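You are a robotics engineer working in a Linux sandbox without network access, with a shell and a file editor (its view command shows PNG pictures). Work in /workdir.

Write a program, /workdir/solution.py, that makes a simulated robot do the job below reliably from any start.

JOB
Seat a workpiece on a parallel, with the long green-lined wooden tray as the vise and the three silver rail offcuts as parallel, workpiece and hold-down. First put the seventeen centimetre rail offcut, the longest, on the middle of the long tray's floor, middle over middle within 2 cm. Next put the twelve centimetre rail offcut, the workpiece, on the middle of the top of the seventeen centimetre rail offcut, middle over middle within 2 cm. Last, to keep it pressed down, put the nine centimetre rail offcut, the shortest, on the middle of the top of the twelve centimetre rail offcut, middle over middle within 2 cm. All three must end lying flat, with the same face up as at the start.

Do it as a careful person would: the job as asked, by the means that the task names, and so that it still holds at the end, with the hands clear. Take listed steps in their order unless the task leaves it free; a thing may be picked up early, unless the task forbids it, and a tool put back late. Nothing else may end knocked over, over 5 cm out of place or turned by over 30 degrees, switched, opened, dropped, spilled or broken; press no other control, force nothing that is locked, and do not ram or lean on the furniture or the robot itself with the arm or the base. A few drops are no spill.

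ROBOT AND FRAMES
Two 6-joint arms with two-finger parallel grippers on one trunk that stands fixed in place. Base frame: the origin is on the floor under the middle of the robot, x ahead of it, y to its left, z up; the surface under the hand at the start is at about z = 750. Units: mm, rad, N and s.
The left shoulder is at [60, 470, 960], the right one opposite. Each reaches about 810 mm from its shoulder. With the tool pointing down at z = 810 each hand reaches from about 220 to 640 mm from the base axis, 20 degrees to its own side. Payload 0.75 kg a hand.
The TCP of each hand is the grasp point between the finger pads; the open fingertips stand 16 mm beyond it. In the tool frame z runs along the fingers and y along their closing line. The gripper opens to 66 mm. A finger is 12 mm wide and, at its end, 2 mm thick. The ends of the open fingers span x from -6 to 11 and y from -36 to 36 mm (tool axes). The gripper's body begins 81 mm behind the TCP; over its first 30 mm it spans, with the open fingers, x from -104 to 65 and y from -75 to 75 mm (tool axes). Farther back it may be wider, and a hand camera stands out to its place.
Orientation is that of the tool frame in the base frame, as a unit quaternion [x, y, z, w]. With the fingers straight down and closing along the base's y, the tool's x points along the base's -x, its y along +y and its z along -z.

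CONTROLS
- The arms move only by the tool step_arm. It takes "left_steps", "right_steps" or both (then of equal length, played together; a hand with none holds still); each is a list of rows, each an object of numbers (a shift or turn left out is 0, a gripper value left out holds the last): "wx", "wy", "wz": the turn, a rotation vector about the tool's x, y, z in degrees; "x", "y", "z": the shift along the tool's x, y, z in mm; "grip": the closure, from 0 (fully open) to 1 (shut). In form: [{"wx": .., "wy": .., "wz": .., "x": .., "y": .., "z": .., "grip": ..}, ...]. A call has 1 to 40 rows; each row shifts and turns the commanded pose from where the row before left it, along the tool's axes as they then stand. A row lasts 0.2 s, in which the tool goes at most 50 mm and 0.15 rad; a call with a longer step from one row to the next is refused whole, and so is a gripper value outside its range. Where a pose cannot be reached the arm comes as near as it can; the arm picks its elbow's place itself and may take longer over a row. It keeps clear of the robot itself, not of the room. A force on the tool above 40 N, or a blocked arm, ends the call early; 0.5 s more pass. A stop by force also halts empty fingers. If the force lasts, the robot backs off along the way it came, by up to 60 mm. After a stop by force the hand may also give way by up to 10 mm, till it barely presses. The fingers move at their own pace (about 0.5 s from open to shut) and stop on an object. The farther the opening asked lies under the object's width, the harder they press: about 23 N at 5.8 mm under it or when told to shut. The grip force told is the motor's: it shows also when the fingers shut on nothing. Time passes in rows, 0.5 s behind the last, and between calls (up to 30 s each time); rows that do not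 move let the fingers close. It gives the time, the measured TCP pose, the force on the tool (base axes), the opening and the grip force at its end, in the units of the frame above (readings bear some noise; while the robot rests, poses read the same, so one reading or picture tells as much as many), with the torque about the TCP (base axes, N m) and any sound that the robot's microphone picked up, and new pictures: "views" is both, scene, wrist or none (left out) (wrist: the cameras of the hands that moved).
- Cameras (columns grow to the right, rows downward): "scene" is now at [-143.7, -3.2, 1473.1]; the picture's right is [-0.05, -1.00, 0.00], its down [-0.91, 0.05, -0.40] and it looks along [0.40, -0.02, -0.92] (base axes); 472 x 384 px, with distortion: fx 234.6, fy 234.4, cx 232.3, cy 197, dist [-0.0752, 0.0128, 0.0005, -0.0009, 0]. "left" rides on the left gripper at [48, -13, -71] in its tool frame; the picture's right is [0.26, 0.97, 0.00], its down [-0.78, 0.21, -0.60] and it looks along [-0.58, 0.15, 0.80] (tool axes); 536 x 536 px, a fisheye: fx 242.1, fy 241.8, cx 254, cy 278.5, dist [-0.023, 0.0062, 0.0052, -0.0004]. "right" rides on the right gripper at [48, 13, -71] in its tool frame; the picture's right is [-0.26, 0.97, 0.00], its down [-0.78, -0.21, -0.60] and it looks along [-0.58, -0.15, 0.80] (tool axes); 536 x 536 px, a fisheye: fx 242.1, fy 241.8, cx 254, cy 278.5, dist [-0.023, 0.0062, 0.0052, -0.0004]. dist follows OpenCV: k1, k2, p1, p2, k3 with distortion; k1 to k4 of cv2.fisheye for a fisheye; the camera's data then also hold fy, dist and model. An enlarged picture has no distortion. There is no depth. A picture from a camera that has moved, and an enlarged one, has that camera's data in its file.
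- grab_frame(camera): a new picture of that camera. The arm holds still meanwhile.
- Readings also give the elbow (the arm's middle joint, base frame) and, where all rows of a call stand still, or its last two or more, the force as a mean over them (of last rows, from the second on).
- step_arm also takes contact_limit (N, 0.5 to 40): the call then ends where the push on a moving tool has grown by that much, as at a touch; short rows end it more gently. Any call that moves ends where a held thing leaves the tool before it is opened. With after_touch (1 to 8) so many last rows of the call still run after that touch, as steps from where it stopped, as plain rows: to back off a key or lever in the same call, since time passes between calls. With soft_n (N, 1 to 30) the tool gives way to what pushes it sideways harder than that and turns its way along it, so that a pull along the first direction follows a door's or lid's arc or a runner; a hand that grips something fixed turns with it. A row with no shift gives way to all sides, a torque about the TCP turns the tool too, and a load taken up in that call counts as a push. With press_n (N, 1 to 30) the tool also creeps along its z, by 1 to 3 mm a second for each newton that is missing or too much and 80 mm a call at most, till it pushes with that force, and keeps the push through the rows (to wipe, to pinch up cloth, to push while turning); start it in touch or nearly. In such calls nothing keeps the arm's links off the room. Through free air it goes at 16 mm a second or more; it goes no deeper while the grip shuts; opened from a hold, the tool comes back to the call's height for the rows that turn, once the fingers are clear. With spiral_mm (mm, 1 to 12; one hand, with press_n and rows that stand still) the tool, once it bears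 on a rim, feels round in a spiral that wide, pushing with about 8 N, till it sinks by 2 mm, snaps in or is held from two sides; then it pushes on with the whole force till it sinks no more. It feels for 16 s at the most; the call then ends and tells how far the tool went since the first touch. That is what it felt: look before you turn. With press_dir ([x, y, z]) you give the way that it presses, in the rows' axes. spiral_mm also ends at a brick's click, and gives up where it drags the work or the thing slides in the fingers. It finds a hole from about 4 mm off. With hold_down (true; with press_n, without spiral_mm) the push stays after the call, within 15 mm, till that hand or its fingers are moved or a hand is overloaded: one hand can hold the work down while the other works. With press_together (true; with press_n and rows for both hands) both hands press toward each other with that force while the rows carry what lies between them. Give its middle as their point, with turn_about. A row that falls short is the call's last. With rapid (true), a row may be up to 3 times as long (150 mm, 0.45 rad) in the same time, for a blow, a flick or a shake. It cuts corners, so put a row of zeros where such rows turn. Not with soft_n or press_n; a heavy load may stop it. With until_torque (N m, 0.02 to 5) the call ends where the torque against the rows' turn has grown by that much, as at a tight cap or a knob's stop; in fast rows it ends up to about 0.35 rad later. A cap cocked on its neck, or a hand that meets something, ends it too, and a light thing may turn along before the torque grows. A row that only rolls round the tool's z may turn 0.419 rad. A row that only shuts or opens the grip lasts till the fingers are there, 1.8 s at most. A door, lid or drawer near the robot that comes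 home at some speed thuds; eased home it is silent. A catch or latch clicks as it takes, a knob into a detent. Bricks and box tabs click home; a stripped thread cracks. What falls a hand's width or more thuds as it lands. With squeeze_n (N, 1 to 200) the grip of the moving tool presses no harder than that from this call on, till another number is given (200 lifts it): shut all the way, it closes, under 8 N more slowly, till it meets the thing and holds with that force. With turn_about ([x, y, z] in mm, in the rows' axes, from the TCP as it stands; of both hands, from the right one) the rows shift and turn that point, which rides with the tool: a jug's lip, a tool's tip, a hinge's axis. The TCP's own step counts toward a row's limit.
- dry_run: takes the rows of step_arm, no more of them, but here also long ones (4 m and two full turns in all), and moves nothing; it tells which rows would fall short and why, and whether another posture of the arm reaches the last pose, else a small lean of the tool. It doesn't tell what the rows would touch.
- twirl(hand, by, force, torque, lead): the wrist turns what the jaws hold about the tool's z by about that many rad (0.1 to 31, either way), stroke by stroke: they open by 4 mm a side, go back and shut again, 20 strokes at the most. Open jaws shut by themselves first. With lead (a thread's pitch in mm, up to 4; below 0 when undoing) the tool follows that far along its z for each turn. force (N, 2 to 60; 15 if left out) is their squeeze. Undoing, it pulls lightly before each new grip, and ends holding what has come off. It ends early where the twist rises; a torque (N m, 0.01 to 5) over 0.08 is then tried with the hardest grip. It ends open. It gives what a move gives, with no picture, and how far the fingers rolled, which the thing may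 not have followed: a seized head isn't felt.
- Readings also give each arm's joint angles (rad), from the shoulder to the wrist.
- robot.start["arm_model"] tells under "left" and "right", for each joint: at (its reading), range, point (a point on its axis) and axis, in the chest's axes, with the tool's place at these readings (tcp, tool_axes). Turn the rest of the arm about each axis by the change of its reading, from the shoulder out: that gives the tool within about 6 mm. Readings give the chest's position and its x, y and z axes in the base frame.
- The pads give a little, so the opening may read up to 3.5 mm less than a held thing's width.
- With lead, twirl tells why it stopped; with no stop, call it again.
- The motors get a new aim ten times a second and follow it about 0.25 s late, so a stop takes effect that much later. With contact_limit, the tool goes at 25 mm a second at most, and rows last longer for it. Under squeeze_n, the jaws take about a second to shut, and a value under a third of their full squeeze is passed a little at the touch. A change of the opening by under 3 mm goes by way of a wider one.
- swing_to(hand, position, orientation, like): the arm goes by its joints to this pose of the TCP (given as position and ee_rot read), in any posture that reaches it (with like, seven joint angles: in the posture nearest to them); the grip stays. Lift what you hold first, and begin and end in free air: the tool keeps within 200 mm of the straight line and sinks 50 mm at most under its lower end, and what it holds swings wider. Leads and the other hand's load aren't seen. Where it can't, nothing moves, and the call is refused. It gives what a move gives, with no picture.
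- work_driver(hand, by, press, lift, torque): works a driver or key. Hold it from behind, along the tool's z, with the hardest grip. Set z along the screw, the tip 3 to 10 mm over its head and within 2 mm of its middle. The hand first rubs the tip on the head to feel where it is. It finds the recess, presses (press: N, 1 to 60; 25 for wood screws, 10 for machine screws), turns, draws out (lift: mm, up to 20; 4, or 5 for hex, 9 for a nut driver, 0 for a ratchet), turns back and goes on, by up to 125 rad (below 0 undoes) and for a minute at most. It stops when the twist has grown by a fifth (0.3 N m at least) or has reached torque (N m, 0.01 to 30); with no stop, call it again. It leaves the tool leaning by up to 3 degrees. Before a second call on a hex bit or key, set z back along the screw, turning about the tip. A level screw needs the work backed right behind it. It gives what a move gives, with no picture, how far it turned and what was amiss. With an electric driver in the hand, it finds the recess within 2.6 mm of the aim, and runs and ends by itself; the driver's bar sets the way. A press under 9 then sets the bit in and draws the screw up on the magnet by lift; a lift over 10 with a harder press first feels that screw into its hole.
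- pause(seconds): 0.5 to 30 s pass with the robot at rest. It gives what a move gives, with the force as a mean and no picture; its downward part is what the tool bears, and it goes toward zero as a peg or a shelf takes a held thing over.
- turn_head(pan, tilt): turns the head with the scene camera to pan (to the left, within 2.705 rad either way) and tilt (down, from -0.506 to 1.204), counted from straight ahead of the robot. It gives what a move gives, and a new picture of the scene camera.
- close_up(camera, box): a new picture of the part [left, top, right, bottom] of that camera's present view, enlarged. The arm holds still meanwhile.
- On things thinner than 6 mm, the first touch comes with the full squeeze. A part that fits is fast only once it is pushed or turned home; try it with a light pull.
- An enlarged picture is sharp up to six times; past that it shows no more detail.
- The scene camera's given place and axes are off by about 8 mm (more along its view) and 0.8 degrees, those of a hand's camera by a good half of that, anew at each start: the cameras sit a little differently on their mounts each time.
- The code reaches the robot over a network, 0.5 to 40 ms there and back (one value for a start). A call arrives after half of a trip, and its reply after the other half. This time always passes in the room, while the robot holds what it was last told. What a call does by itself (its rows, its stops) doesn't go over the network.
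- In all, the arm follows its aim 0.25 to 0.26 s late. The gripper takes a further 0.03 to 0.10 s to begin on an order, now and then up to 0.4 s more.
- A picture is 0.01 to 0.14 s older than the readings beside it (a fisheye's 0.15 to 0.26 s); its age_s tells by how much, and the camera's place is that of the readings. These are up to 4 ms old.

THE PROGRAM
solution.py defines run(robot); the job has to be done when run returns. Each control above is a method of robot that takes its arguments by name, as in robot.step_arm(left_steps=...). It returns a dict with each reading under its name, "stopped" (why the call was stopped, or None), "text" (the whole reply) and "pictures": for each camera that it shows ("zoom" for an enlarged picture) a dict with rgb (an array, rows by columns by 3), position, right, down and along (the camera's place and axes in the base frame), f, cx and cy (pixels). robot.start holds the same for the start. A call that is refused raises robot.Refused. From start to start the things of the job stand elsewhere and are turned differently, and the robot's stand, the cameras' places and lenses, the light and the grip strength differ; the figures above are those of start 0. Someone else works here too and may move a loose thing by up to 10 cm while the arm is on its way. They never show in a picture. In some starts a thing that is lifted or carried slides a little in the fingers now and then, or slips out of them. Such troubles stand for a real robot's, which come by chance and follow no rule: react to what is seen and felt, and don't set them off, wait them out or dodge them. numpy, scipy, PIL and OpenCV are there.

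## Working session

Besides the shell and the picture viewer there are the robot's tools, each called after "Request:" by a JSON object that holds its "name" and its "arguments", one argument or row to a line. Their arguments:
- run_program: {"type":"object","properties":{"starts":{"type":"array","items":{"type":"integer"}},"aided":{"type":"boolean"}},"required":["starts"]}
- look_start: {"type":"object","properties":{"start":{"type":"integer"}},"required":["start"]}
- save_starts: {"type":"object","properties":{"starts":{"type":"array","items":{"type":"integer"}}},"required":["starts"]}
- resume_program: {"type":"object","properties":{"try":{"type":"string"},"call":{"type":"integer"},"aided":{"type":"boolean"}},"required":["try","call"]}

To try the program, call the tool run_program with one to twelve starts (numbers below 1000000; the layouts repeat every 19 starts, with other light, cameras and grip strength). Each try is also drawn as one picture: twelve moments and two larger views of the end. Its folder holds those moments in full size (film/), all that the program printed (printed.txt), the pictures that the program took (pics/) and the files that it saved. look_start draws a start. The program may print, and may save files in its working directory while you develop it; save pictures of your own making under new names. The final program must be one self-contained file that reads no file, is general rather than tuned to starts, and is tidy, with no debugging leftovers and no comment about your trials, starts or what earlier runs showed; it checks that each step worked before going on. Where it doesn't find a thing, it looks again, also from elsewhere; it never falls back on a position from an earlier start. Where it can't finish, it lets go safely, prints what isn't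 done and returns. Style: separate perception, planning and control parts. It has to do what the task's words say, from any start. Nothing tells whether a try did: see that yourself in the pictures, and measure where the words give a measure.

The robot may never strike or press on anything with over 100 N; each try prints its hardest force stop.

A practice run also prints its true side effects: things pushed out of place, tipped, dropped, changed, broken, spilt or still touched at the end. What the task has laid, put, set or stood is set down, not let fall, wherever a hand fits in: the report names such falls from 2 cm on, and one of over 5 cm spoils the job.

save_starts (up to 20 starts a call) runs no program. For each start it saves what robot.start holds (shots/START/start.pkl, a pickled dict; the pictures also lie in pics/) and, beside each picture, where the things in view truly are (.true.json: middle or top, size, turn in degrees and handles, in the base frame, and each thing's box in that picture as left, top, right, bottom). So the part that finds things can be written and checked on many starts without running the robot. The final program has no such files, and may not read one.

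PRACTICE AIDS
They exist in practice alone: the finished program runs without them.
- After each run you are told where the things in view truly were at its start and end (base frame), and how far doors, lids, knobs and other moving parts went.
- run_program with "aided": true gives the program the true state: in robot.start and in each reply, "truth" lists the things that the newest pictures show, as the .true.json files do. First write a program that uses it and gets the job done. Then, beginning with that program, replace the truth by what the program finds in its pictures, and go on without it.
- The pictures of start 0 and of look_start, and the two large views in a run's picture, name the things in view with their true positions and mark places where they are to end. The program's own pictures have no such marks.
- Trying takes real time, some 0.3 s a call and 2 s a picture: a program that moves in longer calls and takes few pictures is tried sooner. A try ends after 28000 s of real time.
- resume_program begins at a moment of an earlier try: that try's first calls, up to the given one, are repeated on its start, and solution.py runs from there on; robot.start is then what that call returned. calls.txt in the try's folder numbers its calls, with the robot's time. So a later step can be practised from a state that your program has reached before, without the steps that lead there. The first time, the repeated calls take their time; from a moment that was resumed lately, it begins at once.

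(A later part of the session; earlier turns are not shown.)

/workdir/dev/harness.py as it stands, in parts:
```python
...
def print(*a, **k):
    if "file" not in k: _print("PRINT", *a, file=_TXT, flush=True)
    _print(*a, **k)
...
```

```bash
cd /workdir; sed -n '108,125p;168,199p;213,228p' runs/043_start69/trace.txt | cut -c1-170
```

```text
   c93 r jaws 54.0 -> 53.7 N0.1 at [438.8 -31.3 800.1]
   c94 t147 r at [440.2 -29.6 832.9] err [1.6 1.6 2.8] dq [ 0 -1 -6 -1 -2  1] fr [-28  20  -5  10] w53.7 el0.85 F12 feel
   c95 t148 r at [441.3 -28.5 877. ] err [1.5 1.3 4.1] dq [  0   0 -13   0   5   1] fr [-28  20  -5  10] w53.7 el0.77 F8 feel
  #27 tray [438.9 -36.8 755. ] h95.9 p0.0 tilt [-1.   2.9] rise -4.4 si1.00/0.85 en1.00/0.89 true [434.0, -44.0, 758.0] -175.0
  #27 trackS 120 [440.2 -34.3 792.1] h95.0 p-0.0 d [ 0.9  0.  -0.4] si1.00/1.0 sl0.86/1.0 fr0.50/1.0 ba1.00/1.0 true [436.0, -41.0, 793.0] 4.0
   c97 t151 r at [441.2 -28.2 932.8] err [0.7 1.2 7.8] dq [  1 -10  -6  -1   0   5] fr [-28  20  -5  10] w53.7 el0.62 F15 feel
   STOPPED swing_to stopped (right hand): the force on the tool passed its limit at 40 N ( [299.2, 400.0, 1026.9] [438.7, -35.7, 946.2]
   c99 r jaws 40.0 -> 39.6 N0.0 at [445.5 -40.9 941.6]
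   c100 t156 l at [451.7  55.  968.2] err [28.3 71.1 36.1] dq [-112 -147  129   -7   52   42] fr [ 60  55 -83  25] w40.0 el1.09 F30 
  #28 fingers [-0.6 -3.3  0.9]
  #28 tray [432.5 -43.9 755. ] h93.7 p0.0 tilt [-1.5  0.1] rise 1.5 si1.00/1.00 en1.00/1.00 true [434.0, -44.0, 758.0] -175.0
   c102 t158 l at [443.2  61.3 963.7] err [-10.  -56.   33.4] dq [  81 -106   93   15 -259   19] fr [  93   67 -115   32] w40.0 el1.09 F11 
  #29 find [90] 90 [428.6 139.1 759.5] h-1.4 p0.5 true [427.0, 140.0, 763.0] -90.0
   dry left hand would fall short: row 7, 8, 9 (row 7: the arm would meet the other arm; short by 74.0 mm and 0.0 rad
   dry left hand would fall short: row 7, 8, 9 (row 7: the arm would meet the other arm; short by 74.0 mm and 0.0 rad
   c106 l jaws 40.0 -> 40.0 N0.1 at [ 303.8  395.  1025.5]
  #31 tray [436.9 -38.7 777.5] h94.5 p-0.0 si0.50/1.00 en1.00/1.00 true [434.0, -44.0, 758.0] -175.0
   dry every row is in reach
   c152 t226 l at [316.   44.5 805.3] err [-6.4  6.3 -4.4] dq [  7 -10  37  -6 -11   8] fr [ 79  26 -94   8] w25.2 el1.35 F9 
   c153 t228 l at [317.5  44.6 805.4] err [-4.9  6.4 -4.3] dq [  3 -10  35  -4 -12   7] fr [ 81  26 -98   9] w25.2 el1.35 F18 
  #43 trackH 90 [318.   45.8 799.7] h-86.4 p-0.1 d [-0.3  0.9 -0.6] si1.00/0.5 sl1.00/1.0 fr1.00/1.0 ba1.00/1.0 true [319.0, 45.0, 801.0] -175.0 TILT1
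     held [1.2 0.5 5.8] h0.6 p0.9
  #43 tray [427.9 -43.1 755. ] h93.3 p0.0 tilt [-1.4  0.8] rise 0.8 si0.90/0.35 en0.95/0.62 true [434.0, -44.0, 758.0] -175.0
   c155 t230 l at [312.9  43.3 803.6] err [-4.5  4.1 -6.7] dq [ 1  3 21  7 -8  3] fr [  81   26 -101   10] w25.2 el1.35 F4 
   c156 t231 l at [313.   43.4 803.4] err [-4.4  4.2 -6.9] dq [ 2  3 20  5 -8  1] fr [  81   26 -103   10] w25.2 el1.35 F8 
   c157 t232 l at [314.6  40.6 814. ] err [-2.8  1.4  3.7] dq [  4 -15  16  -1  -2   0] fr [  85   25 -105   11] w25.2 el1.34 F10 
   c158 t234 l at [316.7  38.4 778.6] err [-0.7 -0.8 -0.7] dq [  2 -11  25  -2 -36   8] fr [  88   26 -108   11] w25.2 el1.37 F6 
   c160 t237 l at [314.4  44.2 768.5] err [-3.   5.  -3.8] dq [  2  -4  24  -5 -10   3] fr [  88   26 -108   11] w24.6 el1.37 F13 feel
   c161 t238 l at [314.   44.2 768.1] err [-3.4  5.  -2.3] dq [ 1 -7 23 -2 -5  1] fr [  88   26 -108   11] w24.6 el1.37 F17 feel
   c162 t240 l at [313.8  44.3 767.4] err [-3.6  5.1 -1. ] dq [  2 -11  27  -2  -6   2] fr [  88   26 -108   11] w24.6 el1.37 F9 feel
   c163 t241 l at [314.   44.2 767.2] err [-3.4  5.   0.9] dq [  0 -15  27   2  -4  -2] fr [  88   26 -108   11] w24.6 el1.37 F20 feel
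   c164 t243 l at [314.1  44.  767.2] err [-3.3  4.8  2.9] dq [  2 -17  24  -2   3   3] fr [  88   26 -108   11] w24.6 el1.37 F14 feel
   c165 l relax at [313.   46.3 766.8]
   c166 l jaws 40.0 -> 39.5 N0.1 at [312.7  46.7 767.1]
   c167 t248 l at [312.5  48.1 800.6] err [-0.4  2.3  3.5] dq [ -1 -10   6  -3   9   5] fr [  88   26 -108   11] w39.5 el1.37 F9 feel
   c168 t249 l at [312.9  47.4 845.5] err [0.1 0.8 4.9] dq [-1 -6 -7 -1 17 -1] fr [  88   26 -108   11] w39.5 el1.33 F9 feel
   c169 t251 l at [313.4  43.  931.9] err [-0.2 -1.2  6.9] dq [  2  -1 -22  -2  23   0] fr [  88   26 -108   11] w39.5 el1.16 F9 feel
   c170 l jaws 40.0 -> 39.5 N0.0 at [ 302.7  395.9 1024.6]
   c171 t258 r at [ 81.   85.2 849.4] err [-359.7  113.9  -84.4] dq [  624    -1   296   181  -284 -1088] fr [ -29   20 -128    0] w39.7 el1.28 F19 
  #44 tray None si0.00/0.00 en0.00/0.00 true [434.0, -44.0, 758.0] -175.0
PRINT Setback: the tray is not where it was.
   c173 t260 r at [ 54.9  43.1 848.5] err [-38.6 -26.9 -76.2] dq [  60    7  261   61 -256  -74] fr [ -29   20 -128    0] w39.7 el1.52 F22 feel
   c174 r jaws 40.0 -> 39.7 N0.1 at [ 297.2 -403.8 1023.8]
  #46 tray [437.  -38.7 777.4] h94.5 p0.0 si0.50/1.00 en1.00/1.00 true [434.0, -44.0, 758.0] -175.0
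  #46 find [90] 90 [319.5  51.2 783. ] h95.0 p0.0 true [314.0, 46.0, 763.0] -175.0
  #47 find [] 
  #48 find [] 
   c179 t271 r at [ 600.8 -292.9  969.2] err [ 159.8 -258.8   35.3] dq [-535   -4 -114   -2  161  566] fr [-26  20 -55   0] w39.7 el0.77 F32 
  #49 fingers [ 7.  -5.  -5.7]
  #49 tray None si0.00/0.00 en0.00/0.00 true [434.0, -44.0, 758.0] -175.0
   c191 t288 r at [318.9  46.8 890.7] err [9.8 0.3 7.2] dq [ -1  -3 -17 -42  -1  -1] fr [-22  21 -20   4] w39.7 el0.89 F11 
   c191 r jaws 40.0 -> 39.7 N0.1 at [318.9  46.8 890.7]
   c192 t291 r at [308.2  50.6 831.9] err [2.3 1.6 3.6] dq [  1   2 -16 -12   9 397] fr [-23  21 -16   7] w39.7 el0.94 F10 
  #56 find [90] 90 [310.8  53.3 760.4] h97.2 p3.1 true [314.0, 46.0, 763.0] -175.0
   dry every row is in reach
   c195 t294 r at [342.8  37.9 797.4] err [ 32.2 -15.3   0.3] dq [-59   2  -4  -6   2 -28] fr [-24  21 -15   7] w39.7 el0.96 F7 
   c196 t296 r at [311.1  53.8 795.7] err [ 0.7  0.9 -1.3] dq [ -1   8 -11   1   4  66] fr [-24  21 -14   8] w39.7 el0.95 F11 
  #57 find [90] 90 [313.9  54.5 759.6] h97.0 p3.9 true [314.0, 46.0, 763.0] -175.0
   c198 t298 r at [313.8  52.9 797.1] err [-0.2 -1.9  0.8] dq [ -1   5 -13   0  24 -27] fr [-25  21 -11   6] w39.7 el0.93 F22 
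  #58 find [90] 90 [314.5  55.  759.8] h96.8 p3.6 true [314.0, 46.0, 763.0] -175.0
   c200 t301 r at [313.9  57.3 781.2] err [-0.2  1.   2.7] dq [ 1 -4 -1 -1  1 35] fr [-24  21 -11   6] w39.7 el0.93 F7 
   c201 t303 r at [313.8  58.6 768.8] err [-0.6  1.   0.3] dq [  2   4  -8   0   6 -22] fr [-24  21 -11   6] w39.7 el0.92 F29 feel
   c202 r relax at [318.7  57.3 769.2]
  #59 find [90] 90 [314.1  53.8 761.4] h96.9 p2.0 true [314.0, 46.0, 763.0] -175.0
PRINT Setback: the fingers are not around the rail's middle.
   c204 t308 r at [315.7  44.9 925. ] err [-1.  -0.4 -0. ] dq [  2  -4   7  -3  -2 -20] fr [-24  21 -11   6] w39.7 el0.80 F9 feel
```

```bash
cd /workdir; python - <<'EOF'
import re,glob
import numpy as np
rows=[]
for f in glob.glob('/workdir/runs/0[234]*/trace.txt'):
    if '043_start69' in f: continue
    for l in open(f):
        m=re.search(r'err \[(.*?)\]',l)
        if m and 'feel' not in l: rows.append((np.linalg.norm([float(x) for x in m.group(1).split()]),f.split('/')[3],l[:110].strip()))
rows.sort(reverse=True)
print(len(rows), np.percentile([r[0] for r in rows],[50,90,99,99.9]))
for r in rows[:10]: print(f"{r[0]:.0f}",*r[1:])
EOF
grep -n "_aim_anew\|aim_known\|def park" -A0 dev/p3_ctrl.py; sed -n '/    def _play/,/    def miss/p' dev/p3_ctrl.py; sed -n '/    def travel/,/    def keeps_clear/p' dev/p3_ctrl.py
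```

```text
3681 [ 1.8493242   4.02243707  8.33318578 10.32060311]
12 022_start15 c291 t490 r at [290.7  23.8 978.1] err [ -0.2  -3.  -11.9] dq [-3  9 21  2 -9  0] fr [-19  24 -12   7] w39.
11 020_start25 c215 t386 r at [ 359.7 -127.7  781.2] err [5.8 5.2 8.4] dq [ -3 -10 -17   4   4  -6] fr [-18  26  -7   9] w
11 020_start25 c186 t328 r at [430.8 -95.  948.6] err [ -0.9   0.1 -11.4] dq [-1 17  7  5 -6 -6] fr [-29  26  -8   7] w40.
11 020_start25 c216 t388 r at [ 359.  -127.8  781.1] err [5.1 5.  8.3] dq [  0 -14  -9  -2  -6   4] fr [-15  26  -6  10] w
10 020_start25 c164 t289 r at [314.6 -95.2 951.2] err [ 0.1  4.8 -8.8] dq [  7  28 -12  -2  -4  11] fr [-31  25  -3   7] w
10 020_start25 c279 t500 r at [ 364.7 -115.4  781.3] err [3.6 3.7 8.4] dq [ -2 -13 -11   4   7  -5] fr [-14  25  -4   7] w
10 020_start25 c205 t366 r at [432.3 -96.9 950.9] err [-0.8 -3.5 -9.1] dq [ -3   3  25   0 -11  -1] fr [-16  25 -18  11] w
10 022_start15 c283 t477 r at [277.2   1.2 792.7] err [2.  4.5 8.4] dq [ -1 -13  -6   1   0  -2] fr [-14  25  -5   6] w25.
10 020_start25 c224 t404 r at [365.9 -30.2 953. ] err [ 1.3  1.6 -9.5] dq [ 0 20 -3 -1 -7  4] fr [-30  25  -5  10] w39.8 e
10 022_start15 c282 t475 r at [277.    1.2 792.6] err [1.9 4.5 8.4] dq [  0 -12  -9   1   4  -5] fr [-17  24  -6   5] w25.
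80:        self.aim, self.aim_known = self.joints, False
--
152:                self.aim, self.aim_known = self._idle_aim(), False
--
171:    def _aim_anew(self, aim):
--
178:        self.aim, self.aim_known = aim, True
--
221:    def park(self):
--
227:        self._aim_anew(self.chain.solve(pose, self.chain.rest))
--
276:        if not self.aim_known:
277:            self._aim_anew(self._idle_aim())
--
353:    def park(self):
    def _play(self, rows, views="none", **options):
        for first in range(0, len(rows), 40):
            steps = {f"{self.side}_steps": rows[first:first + 40]}
            reply = self.robot.step_arm(views=views, **steps, **options)
            self._note(reply)
            if reply["stopped"]:
                self.aim, self.aim_known = self._idle_aim(), False
                raise Trouble(f"the {self.side} arm was stopped ({reply['stopped']})")
        return reply

    def _follow(self, path, free=True):
        """Leads the joints along a path. After a free move the friction is known better."""
        before, height = self.joints, self.reading[2, 3]
        aims, way = self.friction.aims(before, self.aim, path)
        rows, self.aim, self.parked = self._rows(aims, 48, 0.145), aims[-1], False
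        self._play(rows + STILL)
        if free:
            self.friction.learn(before, self.joints, self.aim, way)
            if self.chain.pose(path[-1])[2, 3] < min(height, self.reading[2, 3], SAFE_Z - 50) - 10:
                raise Trouble(f"something holds the {self.side} hand up")

    def _idle_aim(self):
        """The aim that just bears the arm where it is."""
        return self.joints + self.friction.lead(self.joints, np.zeros(len(self.joints)))

    def _aim_anew(self, aim):
        """An absolute move. After a stop, only this makes the aim exactly known again."""
        pose, like = self.chain.pose(aim), np.zeros(7)
        like[self.chain.live] = aim
        turn = Rotation.from_matrix(pose[:3, :3]).as_quat()
        self._note(self.robot.swing_to(hand=self.side, position=pose[:3, 3].tolist(),
                                       orientation=turn.tolist(), like=like.tolist()))
        self.aim, self.aim_known = aim, True

    def relax(self):
        """Takes the aim back to where the hand is, so that it presses on nothing."""
        aim = self._idle_aim()
        rows, self.aim = self._rows([aim], 48, 0.145), aim
        self._play(rows + STILL)

    def miss(self, hand):
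    def travel(self, hand):
        """Takes the empty hand up and over to a high pose, by its joints."""
        self.withdraw(SAFE_Z)
        self._follow(self._swing(hand, 35, 0.1))

    def park(self):
        """Takes the hand out of the way."""
        if self.parked:
            return
        self.withdraw(SAFE_Z + 40)
        pose = make_pose(np.array(PARK) * (1, np.sign(self.chain.shoulder[1]), 1)) @ DOWN
        self._aim_anew(self.chain.solve(pose, self.chain.rest))
        self.parked = True
        self.jaws(APPROACH_WIDTH)

    def keeps_clear(self, route):
```

```bash
cd /workdir/dev; ls; wc -l p*.py; cat p3_ctrl.py
```

```text
__pycache__
a.png
after_stop.py
b.png
build.sh
cam.py
cmp.py
crop.py
data.py
drop.py
ed.py
ev.sh
harness.py
lay.py
m0.png
m1.png
m2.png
m3.png
mont.py
old
p0_head.py
p1_perc.py
p2_plan.py
p3_ctrl.py
pa.py
pb.py
probe1.py
probe2.py
probe3.py
raw.py
show.py
slips.py
state.py
t1.py
t10.py
t11.py
t12.py
t13.py
t14.py
t15.py
t16.py
t17.py
t18.py
t19.py
t2.py
t20.py
t21.py
t22.py
t23.pkl
t23.py
t24.py
t24b.py
t25.py
t26.py
t27.py
t3.py
t4.py
t5.py
t6.py
t7.py
t8.py
t9.py
tiltcheck.py
tr.py
traystat.py
unused.py
v1.py
v2.py
v3.py
v4.py
v5.py
v6.py
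  109 p0_head.py
  467 p1_perc.py
  237 p2_plan.py
  701 p3_ctrl.py
    8 pa.py
    5 pb.py
   24 probe1.py
   22 probe2.py
   18 probe3.py
 1591 total


# ------------------------------------------------------------------------------ control

APPROACH_WIDTH = 40.0               # the opening with which the fingers go down beside a rail
RELEASE_WIDTH = 54.0
FIRM = 30.0                         # N; the squeeze that squares a rail, and feels it land
LIGHT = 7.0                         # N; ample to carry a rail, and hardly flicks one that slips
SAFE_Z = 885.0                      # the empty hand travels at or above this height
STILL = [{}] * 3                    # rows in which the arm comes to rest
STEADY, SLOW = (20.0, 0.09), (8.0, 0.04)    # mm and rad in a row
PARK = (300.0, 400.0, 1030.0)       # for the left hand; out of the head camera's way
HEAD_TILES = ((410, 0), (410, -320), (410, 320))
LOOKOUTS = ((270, 0), (340, -270), (340, 270), (460, 0), (490, -270), (490, 270))
VIEWPOINTS = ((0, 0, 180), (-70, 0, 210), (0, 0, 240), (0, 55, 210), (0, -55, 210), (70, 0, 210))
SLOPES = np.array([0, -15, 15, -30, 30, -45, 45]) * DEG     # at which a fallen rail is sought
MOST_ROUNDS = 20


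class Friction:
    """How far each joint's aim must lead it: an offset, and a drag in the way it moves."""
    SCATTER = np.array([2, 4, 8, 3, 5, 4]) / 1000       # of the lead, from move to move
    LEAST_MOVE = np.array([2, 3, 2, 2, 2, 2]) / 1000

    def __init__(self, chain):
        self.chain = chain
        self.values = np.array([(0, 3), (-29, 21), (-6, 8), (0, 3), (0, 3), (0, 3)]) / 1000
        doubt = np.array([(3, 3), (10, 8), (8, 5), (5, 3), (5, 3), (5, 3)]) / 1000
        self.doubt = np.array([np.diag(row ** 2) for row in doubt])

    def _terms(self, joints, way):
        """What offset and drag are multiplied by; the shoulder bears more at a long reach."""
        load = np.hypot(*(self.chain.pose(joints)[:2, 3] - self.chain.shoulder[:2])) / 500
        terms = np.column_stack([np.ones(len(way)), way])
        terms[SHOULDER] *= load, 0.4 + 0.6 * load
        return terms

    def lead(self, joints, way):
        return (self._terms(joints, way) * self.values).sum(axis=1)

    def aims(self, joints, aim, path):
        """The aims that lead the joints along the path, and the way that each moved last."""
        reached, aim, way, aims = joints.copy(), aim.copy(), np.zeros(len(joints)), []
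        for waypoint in path:
            moving = np.abs(waypoint - reached) > self.LEAST_MOVE
            way[moving] = np.sign(waypoint - reached)[moving]
            reached[moving] = waypoint[moving]
            aim[moving] = (waypoint + self.lead(waypoint, way))[moving]
            aims.append(aim.copy())
        return aims, way

    def learn(self, before, joints, aim, way):
        """A Kalman step with the lead that is left after a free move."""
        travel = np.abs(joints - before)[[SHOULDER, ELBOW]].max()
        drift = np.diag((np.array([0.008, 0.002]) * (travel + 0.12)) ** 2)
        for joint in np.flatnonzero(way):
            doubt, terms = self.doubt[joint] + drift, self._terms(joints, way)[joint]
            gain = doubt @ terms / (terms @ doubt @ terms + self.SCATTER[joint] ** 2)
            self.values[joint] += gain * (aim[joint] - joints[joint] - terms @ self.values[joint])
            self.values[joint, 1] = max(self.values[joint, 1], 0)
            self.doubt[joint] = doubt - np.outer(gain, terms @ doubt)


class Arm:
    """One soft arm. Its poses are those of the fingers, corrected by what its camera saw."""

    def __init__(self, robot, side):
        self.robot, self.side = robot, side
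        start = robot.start
        turn = Rotation.from_matrix(np.array(start["chest axes"]).T).as_rotvec()
        self.chain = Chain(start["arm_model"][side], make_pose(start["chest position"], turn))
        self.friction = Friction(self.chain)
        self.forget()
        self.parked = False
        self.held = None            # the pose of a gripped rail, in the hand's frame
        self.way = []               # that rail's poses, from the place where it lay on
        self.returns = 0            # how often it was to go back there
        self.falls = 0              # how often a rail has left the fingers
        self._note(start)
        self.aim, self.aim_known = self.joints, False

    def forget(self):
        """Drops the corrections that the camera gave."""
        self.mount, self.tilt, self.rise = np.eye(4), np.eye(4), 0.0
        self.fingers_seen = False

    def _note(self, reply):
        turn = Rotation.from_quat(reply[f"{self.side}_ee_rot"]).as_rotvec()
        self.reading = make_pose(reply[f"{self.side}_position"], turn)
        self.width = reply[f"{self.side}_width"]
        told = np.array(reply[f"{self.side}_joint angles"])[self.chain.live]
        solved = self.chain.solve(self.reading, told)
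        self.joints = told if solved is None else solved

    @property
    def tool(self):
        pose = self.tilt @ self.reading
        pose[:3, 3] = self.reading[:3, 3] + (0, 0, self.rise)
        return pose

    @property
    def hand(self):
        return self.tool @ self.mount

    @property
    def rail(self):
        return self.hand @ self.held

    def posture(self, hand, seed=None, room=0.03):
        """The joint angles that put the hand there, or None."""
        tool = hand @ inverse(self.mount)
        reading = self.tilt.T @ tool
        reading[:3, 3] = tool[:3, 3] - (0, 0, self.rise)
        joints = self.chain.solve(reading, self.chain.rest if seed is None else seed)
        return joints if self.chain.allows(joints, room) else None

    def _reach(self, hand, seed=None):
        joints = self.posture(hand, seed)
        if joints is None:
            raise Trouble(f"the {self.side} arm does not reach {np.round(hand[:3, 3])}")
        return joints

    def _straight(self, hands, pace):
        postures = [self.joints]
        for start, goal in zip([self.hand, *hands], hands):
            for waypoint in straight_path(start, goal, *pace):
                postures.append(self._reach(waypoint, postures[-1]))
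        return postures[1:]

    def _swing(self, hand, step, turn_step):
        goal, way = self._reach(hand), np.linalg.norm(hand[:3, 3] - self.hand[:3, 3])
        count = 1 + int(max(way / step, np.abs(goal - self.joints).max() / turn_step))
        return list(np.linspace(self.joints, goal, count + 1)[1:])

    def _rows(self, aims, step, turn_step):
        poses = [self.chain.pose(self.aim)]
        for aim in aims:
            poses += straight_path(poses[-1], self.chain.pose(aim), step, turn_step)
        rows = []
        for before, after in zip(poses, poses[1:]):
            change = inverse(before) @ after
            values = [*change[:3, 3], *np.degrees(turn_between(np.eye(4), change))]
            rows.append(dict(zip(("x", "y", "z", "wx", "wy", "wz"), map(float, values))))
        return rows

    def _play(self, rows, views="none", **options):
        for first in range(0, len(rows), 40):
            steps = {f"{self.side}_steps": rows[first:first + 40]}
            reply = self.robot.step_arm(views=views, **steps, **options)
            self._note(reply)
            if reply["stopped"]:
                self.aim, self.aim_known = self._idle_aim(), False
                raise Trouble(f"the {self.side} arm was stopped ({reply['stopped']})")
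        return reply

    def _follow(self, path, free=True):
        """Leads the joints along a path. After a free move the friction is known better."""
        before, height = self.joints, self.reading[2, 3]
        aims, way = self.friction.aims(before, self.aim, path)
        rows, self.aim, self.parked = self._rows(aims, 48, 0.145), aims[-1], False
        self._play(rows + STILL)
        if free:
            self.friction.learn(before, self.joints, self.aim, way)
            if self.chain.pose(path[-1])[2, 3] < min(height, self.reading[2, 3], SAFE_Z - 50) - 10:
                raise Trouble(f"something holds the {self.side} hand up")

    def _idle_aim(self):
        """The aim that just bears the arm where it is."""
        return self.joints + self.friction.lead(self.joints, np.zeros(len(self.joints)))

    def _aim_anew(self, aim):
        """An absolute move. After a stop, only this makes the aim exactly known again."""
        pose, like = self.chain.pose(aim), np.zeros(7)
        like[self.chain.live] = aim
        turn = Rotation.from_matrix(pose[:3, :3]).as_quat()
        self._note(self.robot.swing_to(hand=self.side, position=pose[:3, 3].tolist(),
                                       orientation=turn.tolist(), like=like.tolist()))
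        self.aim, self.aim_known = aim, True

    def relax(self):
        """Takes the aim back to where the hand is, so that it presses on nothing."""
        aim = self._idle_aim()
        rows, self.aim = self._rows([aim], 48, 0.145), aim
        self._play(rows + STILL)

    def miss(self, hand):
        """How far the hand is from this pose; across the fingers counts most."""
        return np.linalg.norm(carry(inverse(hand), self.hand[:3, 3]) * (0.5, 1, 0.67))

    def move(self, hand, pace, tolerance, via=()):
        """Moves the hand straight to this pose and corrects what the soft joints leave."""
        for hands in ([*via, hand], [hand], [hand]):
            self._follow(self._straight(hands, pace))
            if self.miss(hand) < tolerance:
                return
        if self.miss(hand) > tolerance + 6:
            raise Trouble(f"the {self.side} hand does not get to {np.round(hand[:3, 3])}")

    def bring(self, rail, pace, tolerance, via=()):
        """Moves the gripped rail to this pose."""
        hand = inverse(self.held)
        self.move(rail @ hand, pace, tolerance, [pose @ hand for pose in via])

    def shift(self, hand, pace):
        """Moves the hand straight to about this pose, which may begin or end in touch."""
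        self._follow(self._straight([hand], pace), free=False)

    def withdraw(self, z, pace=STEADY):
        """Backs the hand off along its fingers to this height, or as far as the arm reaches."""
        for height in np.arange(z - self.hand[2, 3], 10, -10):
            goal = self.hand @ make_pose((0, 0, height / self.hand[2, 2]))
            if self.posture(goal, self.joints) is not None:
                self.shift(goal, pace)
                return

    def travel(self, hand):
        """Takes the empty hand up and over to a high pose, by its joints."""
        self.withdraw(SAFE_Z)
        self._follow(self._swing(hand, 35, 0.1))

    def park(self):
        """Takes the hand out of the way."""
        if self.parked:
            return
        self.withdraw(SAFE_Z + 40)
        pose = make_pose(np.array(PARK) * (1, np.sign(self.chain.shoulder[1]), 1)) @ DOWN
        self._aim_anew(self.chain.solve(pose, self.chain.rest))
        self.parked = True
        self.jaws(APPROACH_WIDTH)

    def keeps_clear(self, route):
        """Whether the robot lets the hand take this route, and go a little nearer and lower."""
        path = self._swing(route[0], 400, 1.0)
        for hand in route[1:]:
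            path.append(self.posture(make_pose((-3, 0, -4)) @ hand, path[-1]))
            if path[-1] is None:
                return False
        reply = self.robot.dry_run(**{f"{self.side}_steps": self._rows(path, 1000, 2)})
        return "fall short" not in reply["text"]

    def jaws(self, width):
        if abs(width - self.width) > 2:
            self._play([{"grip": 1 - width / JAW_MAX}, {}], squeeze_n=FIRM)

    def squeeze(self, force):
        self._play([{}], squeeze_n=force)

    def lower(self, rail, depth=14):
        """Lowers the gripped rail through this pose. Tells whether something came to bear it."""
        self.squeeze(FIRM)
        for height in np.arange(4, -depth - 1, -2.0):
            goal, before = raised(rail @ inverse(self.held), height), self.hand[2, 3]
            self.shift(goal, (4, 0.02))
            sunk, left = before - self.hand[2, 3], self.hand[2, 3] - goal[2, 3]
            if sunk < 1 and left > (2.5 if height <= 0 else 6):
                return True
        return False

    def set_down(self, rail, width):
        if not self.lower(rail):
            raise Trouble("nothing bears the rail where it should rest")
        self.release(width)

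    def release(self, width):
        self.relax()
        self.jaws(width)
        self.held = None
        self.withdraw(self.hand[2, 3] + 30, SLOW)
        self.withdraw(self.hand[2, 3] + 40)

    def take_back(self):
        """Carries the gripped rail back its way, to just over the pose that it gives."""
        rest, *way = self.way
        back = way[np.argmin([distance(self.rail, pose) for pose in way])::-1]
        self.shift(raised(self.hand, max(back[0][2, 3] - self.rail[2, 3], 0)), SLOW)
        if not self.aim_known:
            self._aim_anew(self._idle_aim())
        self.bring(back[-1], STEADY, 3, back[:-1])
        self.bring(rest @ make_pose((0, 0, 2 * HOVER_GAP)), SLOW, 2)
        return rest

    def let_go(self):
        """Frees the hand, and tells where its rail is.

        One still gripped goes back to where it lay or, if that keeps failing, straight down.
        """
        self._play(STILL)
        if self.width > SIDE - 6:
            self.returns += 1
            rest = self.take_back() if self.returns <= 3 else raised(self.rail, -4)
            self.lower(rest, rest[2, 3] - TABLE_Z + 4)
            rest = self.rail
            self.release(APPROACH_WIDTH)
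        else:
            rest, self.held = at_height(self.rail, TABLE_Z + HALF), None
            self.falls += 1
        return levelled(rest)

    def look(self):
        """A view from the hand's camera, with the fingers masked."""
        view = View(self._play([{}], views="wrist")["pictures"][self.side])
        view.pose = self.tool @ inverse(self.reading) @ view.pose
        if not self.fingers_seen and self.held is None:
            fingers = see_fingers(view, self.tool, self.width)
            if fingers is not None:
                self.mount, self.fingers_seen = inverse(self.tool) @ fingers, True
        hide_fingers(view, self.hand, self.width)
        return view

    def true_up(self, view, tray):
        """Corrects the hand and its view so that the tray, as seen, stands level at its height."""
        to_tool = inverse(self.tool)
< truncated lines 396-452 >
...t {np.round(point)}")
        arm.travel(hand)
        return arm.look()

    def views_around(self, arm, place):
        """Views of a place from above and then from its sides, as far as the arm reaches."""
        for x, y, height in np.roll(VIEWPOINTS, -self.detours, axis=0):
            point = carry(place, (x, y, 0))[:2]
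            if vantage(arm, point, height) is not None:
                yield self.hand_view(arm, point, height)

    def head_views(self):
        """Enlarged views around each of HEAD_TILES."""
        self.park()
        whole = View(self.robot.turn_head(pan=0.0, tilt=0.95)["pictures"]["scene"])
        for x, y in HEAD_TILES:
            corners = whole.project(grid((x - 240, x + 240), (y - 240, y + 240), [TABLE_Z]))
            corners = np.clip(corners, 0, whole.light.shape[::-1])
            box = [int(value) for value in (*corners.min(axis=0), *corners.max(axis=0))]
            yield View(self.robot.close_up(camera="scene", box=box)["pictures"]["zoom"])

    def survey(self):
        """Finds the tray and the loose rails with the head, and what is missing with the hands."""
        self.loose = {}
        for point, view in zip(HEAD_TILES, self.head_views()):
            self.scan(view, point, 260)
        for point in LOOKOUTS:
            if self.tray is None or self.length not in self.loose:
                self.scan(self.hand_view(self.nearest(point)[0], point, 240), point, 200)
        if self.tray is None:
            raise Trouble("the tray is nowhere to be seen")
        if self.length not in self.loose:
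            self.stack_in_doubt, self.vacant = True, []
            raise Trouble(f"the {self.length} mm rail is nowhere to be seen")

    def free_spots(self):
        """The places next to the tray where the head sees room for the rail that is due."""
        views = list(self.head_views())
        trays = (find_tray(view, self.tray[:2, 3], 200, (10, 0.3 * DEG)) for view in views)
        tray = next((aligned(tray, self.tray) for tray in trays if tray is not None), None)
        if tray is None:
            self.tray = None
            raise Trouble("the tray is not where it was")
        return [self.tray @ spot for spot in spots_around_tray() if any(
            is_bare(view, raised(tray @ spot, -HALF), self.length / 2 + 12, SPOT_GAP - 12)
            for view in views)]

    def rails_in(self, view, middle, reach, lengths):
        """The loose rails around middle. A hand's view is also searched on the stack and aslant."""
        tops, slopes = [TABLE_Z + SIDE + 2], SLOPES[:1]
        if view.fisheye:
            tops += [FLOOR_Z + SIDE * (n + 2) for n in range(self.level)]
            slopes = SLOPES if self.falls else slopes
        found = find_rails(view, middle, reach, tops, lengths, slopes)
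        return {length: resting(pose) for length, pose in found.items()}

    def due_in(self, view, place, reach):
        """The pose of the rail that is due, if the view shows it around this place."""
        return self.rails_in(view, place[:2, 3], reach, [self.length]).get(self.length)

    def scan(self, view, middle, reach):
        if self.tray is None:
            tray = find_tray(view, middle, reach, (10, (4 if view.fisheye else 0.3) * DEG))
            if tray is not None:
                self.tray, self.tray_seen_by = at_height(tray, FLOOR_Z), None
        missing = [length for length in LENGTHS[self.level:] if length not in self.loose]
        for length, pose in self.rails_in(view, middle, reach, missing).items():
            if view.fisheye or all(distance(pose, place) > 30 for place in self.vacant):
                self.loose[length] = at_height(pose, TABLE_Z + HALF)

    def tray_in(self, view, needs_end=True):
        """The tray's pose in a hand's view, or None."""
        slack = 8, 3 * DEG
        tray = fit_tray(view, self.tray, slack, (10, 6, 3, 2), needs_end)
        return find_tray(view, self.tray[:2, 3], 240, slack) if tray is None else tray

    def note_tray(self, arm, view, tray):
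        """Takes the tray's pose from a hand's view, and corrects the hand by it."""
        if tray is None:
            self.tray = None
            raise Trouble("the tray is not where it was")
        self.tray, self.tray_seen_by = aligned(arm.true_up(view, tray), self.tray), arm

    def see_tray(self, arm, view):
        self.note_tray(arm, view, self.tray_in(view))

    def see_held(self, arm):
        """Measures how the rail sits in the fingers. Gives the view, with the rail masked."""
        view = arm.look()
        rail = track_rail(view, arm.rail, self.length, GRIPPED)
        if rail is None:
            raise Trouble("the rail does not sit in the fingers as it should")
        arm.held = inverse(arm.hand) @ rail
        hide_rail(view, rail, self.length)
        return view

    def see_loose(self, arm):
        """Takes a close look at the rail that is due, from one side or another."""
        place = self.loose.pop(self.length)
        for view in self.views_around(arm, place):
            rail = self.due_in(view, place, 170)
            if rail is not None:
                self.loose[self.length] = rail
                return
        self.vacant.append(place)
        self.stack_in_doubt |= distance(place, self.tray) < TRAY_HALF[0]
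        raise Trouble("the rail is not where it was")

    def follow_rail(self, plan, play):
        """Looks again at the rail under the hand."""
        view = plan.arm.look()
        rail = self.due_in(view, plan.start, 120)
        if rail is None:
            rail = track_rail(view, plan.start, self.length, play)
        if rail is None:
            raise Trouble("the rail is not seen under the hand")
        if distance(rail, plan.start) > 25:
            self.loose[self.length] = rail
            raise Trouble("the rail lies elsewhere now")
        plan.start = aligned(resting(rail), plan.start)

    def check_seat(self, view, level):
        """Whether the view shows the rail of this level seated; it then tops the stack."""
        seat = self.tray @ self.seats[level]
        rail = find_stacked(view, seat, LENGTHS[level])
        if rail is None or not is_seated(rail, seat):
            return False
        above = at_height(inverse(self.tray) @ rail, self.seats[level][2, 3] + SIDE)
        self.seats[level + 1:level + 2] = [above]
        self.level, self.stack_in_doubt = level + 1, False
        return True

    def review_stack(self):
        """Looks how much of the stack stands. The doubt stays while the rail due lies on it."""
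        arm = self.nearest(self.tray[:2, 3])[0]
        levels = [level for level, length in enumerate(LENGTHS[:len(self.seats)])
                  if distance(self.loose.get(length, self.tray), self.tray) < 40]
        for view in islice(self.views_around(arm, self.tray), 4):
            self.see_tray(arm, view)
            if any(self.check_seat(view, level) for level in reversed(levels)):
                return
            rail = self.due_in(view, self.tray, 170)
            if rail is not None and (self.level == 0 or rail[2, 3] > FLOOR_Z + HALF + 7):
                self.loose[self.length], self.stack_in_doubt = rail, self.level > 0
                return
        self.level, self.stack_in_doubt = 0, False

    # -- the steps

    def advance(self):
        """One round of work: sorts out what a setback left unclear, and moves the rail due."""
        if any(arm.held is not None for arm in self.arms):
            self.leave()
        if self.tray is None:
            self.survey()
        if self.stack_in_doubt:
            self.review_stack()
        if self.done:
            return
        if self.length not in self.loose:
            self.survey()
        covered = self.stack_in_doubt
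        plan = self.choose_plan(aside=covered)
        spot = inverse(self.tray) @ plan.goal
        plan = self.approach(plan)
        self.grip(plan)
        self.stack_in_doubt = True
        self.lift(plan)
        if plan.to_seat:
            self.put_on_stack(plan)
        else:
            self.put_aside(plan, spot)
            self.stack_in_doubt = covered

    def choose_plan(self, aside):
        """Plans the way of the rail that is due: to its seat, or to a spot beside the tray."""
        def ends():
            start = self.loose[self.length]
            low = max(TABLE_Z + HALF - start[2, 3], 0)
            return raised(start, low), self.tray @ self.seats[self.level]

        def direct(room):
            return transfers([arm], start, seat, seat, room)

        def relayed(room):
            return relays(arm, self.arms, start, self.free_spots(), seat, room)

        start, seat = ends()
        arms = [arm for arm in self.nearest(start[:2, 3])
                if arm is not self.balked and vantage(arm, start[:2, 3], 180) is not None]
        arms = arms or self.nearest(start[:2, 3])
        arm = next((plan.arm for plan in transfers(arms, start, seat, seat)), arms[0])
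        if self.tray_seen_by is not arm:
            self.see_tray(arm, self.hand_view(arm, self.tray[:2, 3]))
        self.see_loose(arm)
        start, seat = ends()
        passed = self.detours
        self.attempts[self.level] += 1
        kinds = (relayed, direct) if aside else (direct, relayed)
        for room, ways in product((ROOM, LEAST_ROOM), kinds):
            plan = first_workable(ways(room), passed)
            if plan is not None:
                self.balked = None
                return plan
        self.balked = arm
        raise Trouble(f"the {arm.side} arm has no way to move the rail")

    def steer(self, plan, back, tolerance):
        """Brings the hand, by its camera, in line with its grip on the rail and so far back."""
        for _ in range(4):
            plan.arm.move(plan.hand(plan.taken, back), STEADY, 0.75 * tolerance)
            self.follow_rail(plan, LYING)
            if plan.arm.miss(plan.hand(plan.taken, back)) < tolerance:
                return

    def approach(self, plan):
        """Takes the hand over the rail that is due. Gives the plan, suited to what it sees."""
        del self.loose[self.length]
        plan.arm.travel(plan.hand(plan.taken, APPROACH))
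        plan.arm.jaws(APPROACH_WIDTH)
        self.steer(plan, 55, 8.0)
        return first_workable([plan]) or plan

    def grip(self, plan):
        """Steers the fingers around the middle of the rail that is due, and shuts them.

        Next to the tray's rim a fingertip may land on it; the rail is then gripped higher up.
        """
        arm = plan.arm
        self.steer(plan, 28, 2.0 - abs(plan.lean))
        arm.move(plan.hand(plan.taken, 10), SLOW, 2.0)
        arm.shift(plan.hand(plan.taken), SLOW)
        arm.relax()
        self.follow_rail(plan, GRIPPED)
        if min(arm.miss(plan.hand(plan.taken, back)) for back in (0, 5)) > 4.5:
            raise Trouble("the fingers are not around the rail's middle")
        arm.jaws(0)
        if not SIDE - 4 < arm.width < SIDE * (1 + abs(plan.lean)) + 4:
            width = arm.width
            arm.release(APPROACH_WIDTH)
            raise Trouble(f"the fingers shut to {width:.0f} mm, which is not the rail")

    def lift(self, plan):
        """Lifts the gripped rail a little, and checks that it sits well in the fingers."""
        arm = plan.arm
        arm.held = inverse(plan.hand(np.eye(4)))
        arm.held[[0, 2], 3] = carry(inverse(arm.hand), plan.start[:3, 3])[[0, 2]]
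        arm.way, arm.returns, depth = [plan.taken, *plan.way()], 0, arm.held[2, 3]
        arm.withdraw(arm.hand[2, 3] + 16, SLOW)
        arm.squeeze(LIGHT)
        arm.bring(arm.way[1], STEADY, 5)
        if arm.width > SIDE + 2:
            raise Trouble("the rail is not square to the fingers")
        self.see_held(arm)
        if arm.held[2, 3] > depth + 10:
            raise Trouble("the rail has slid to the fingertips")

    def carry_over(self, plan, place):
        """Carries the rail over this place in the tray's frame, wherever the tray now stands."""
        arm = plan.arm
        arm.bring(arm.way[-1], STEADY, 6, arm.way[2:-1])
        view = self.see_held(arm)
        if self.tray_in(view, plan.to_seat) is None:
            arm.bring(arm.way[-1] @ make_pose((-25, 0, 10)), STEADY, 6)
            view = self.see_held(arm)
        self.note_tray(arm, view, self.tray_in(view, plan.to_seat))
        goal = aligned(self.tray @ place, plan.goal)
        arm.bring(at_height(goal, plan.aloft(plan.goal)[2, 3]), STEADY, 4)

    def put_on_stack(self, plan):
        arm, seat = plan.arm, self.seats[self.level]

        def goal():
            return aligned(self.tray @ seat, plan.goal)

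        self.carry_over(plan, seat)
        for _ in range(5):
            arm.bring(raised(goal(), HOVER_GAP), SLOW, 1.5)
            view = self.see_held(arm)
            tray = fit_tray(view, self.tray, (3, 0.7 * DEG), (10, 6, 3, 2), needs_end=False)
            self.note_tray(arm, view, tray)
            if misalignment(arm.rail, goal()) < 2:
                break
        if misalignment(arm.rail, goal()) > 4:
            raise Trouble("the rail does not come to rest over its seat")
        if self.level and is_missing(view, raised(goal(), -SIDE), LENGTHS[self.level - 1]):
            raise Trouble("the rail below has left its seat")
        arm.set_down(goal(), RELEASE_WIDTH)
        view = arm.look()
        self.see_tray(arm, view)
        if not self.check_seat(view, self.level):
            raise Trouble(f"the {self.length} mm rail is not on its seat")

    def put_aside(self, plan, spot):
        self.carry_over(plan, spot)
        arm, goal = plan.arm, aligned(self.tray @ spot, plan.goal)
        arm.bring(raised(goal, HOVER_GAP), SLOW, 2)
        arm.set_down(goal, APPROACH_WIDTH)
        self.loose[self.length] = goal

    def leave(self):
        """Frees the hands and takes them clear. Any further work begins with a fresh look."""
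        for arm in self.arms:
            if arm.held is not None:
                self.loose[self.length] = arm.let_go()
        self.tray_seen_by = None
        for arm in self.arms:
            arm.park()
            arm.forget()


def run(robot):
    job = Job(robot)

    def attempt(step):
        try:
            step()
        except Exception as trouble:        # whatever it is, the hands must still be freed
            print(f"Setback: {trouble}.")
            return False
        return True

    for _ in range(MOST_ROUNDS):
        if not job.done and not attempt(job.advance):
            attempt(job.leave)
    if not any(attempt(job.leave) for _ in range(3)):
        print("Not done: the hands could not be taken clear.")
    for length in LENGTHS[job.level:]:
        print(f"Not done: the {length} mm rail is not seated.")
    if job.done:
        print("The three rails are stacked in the middle of the tray.")
    if job.falls:
        print("Not confirmed: that a rail which fell has the same face up; its faces look alike.")
```

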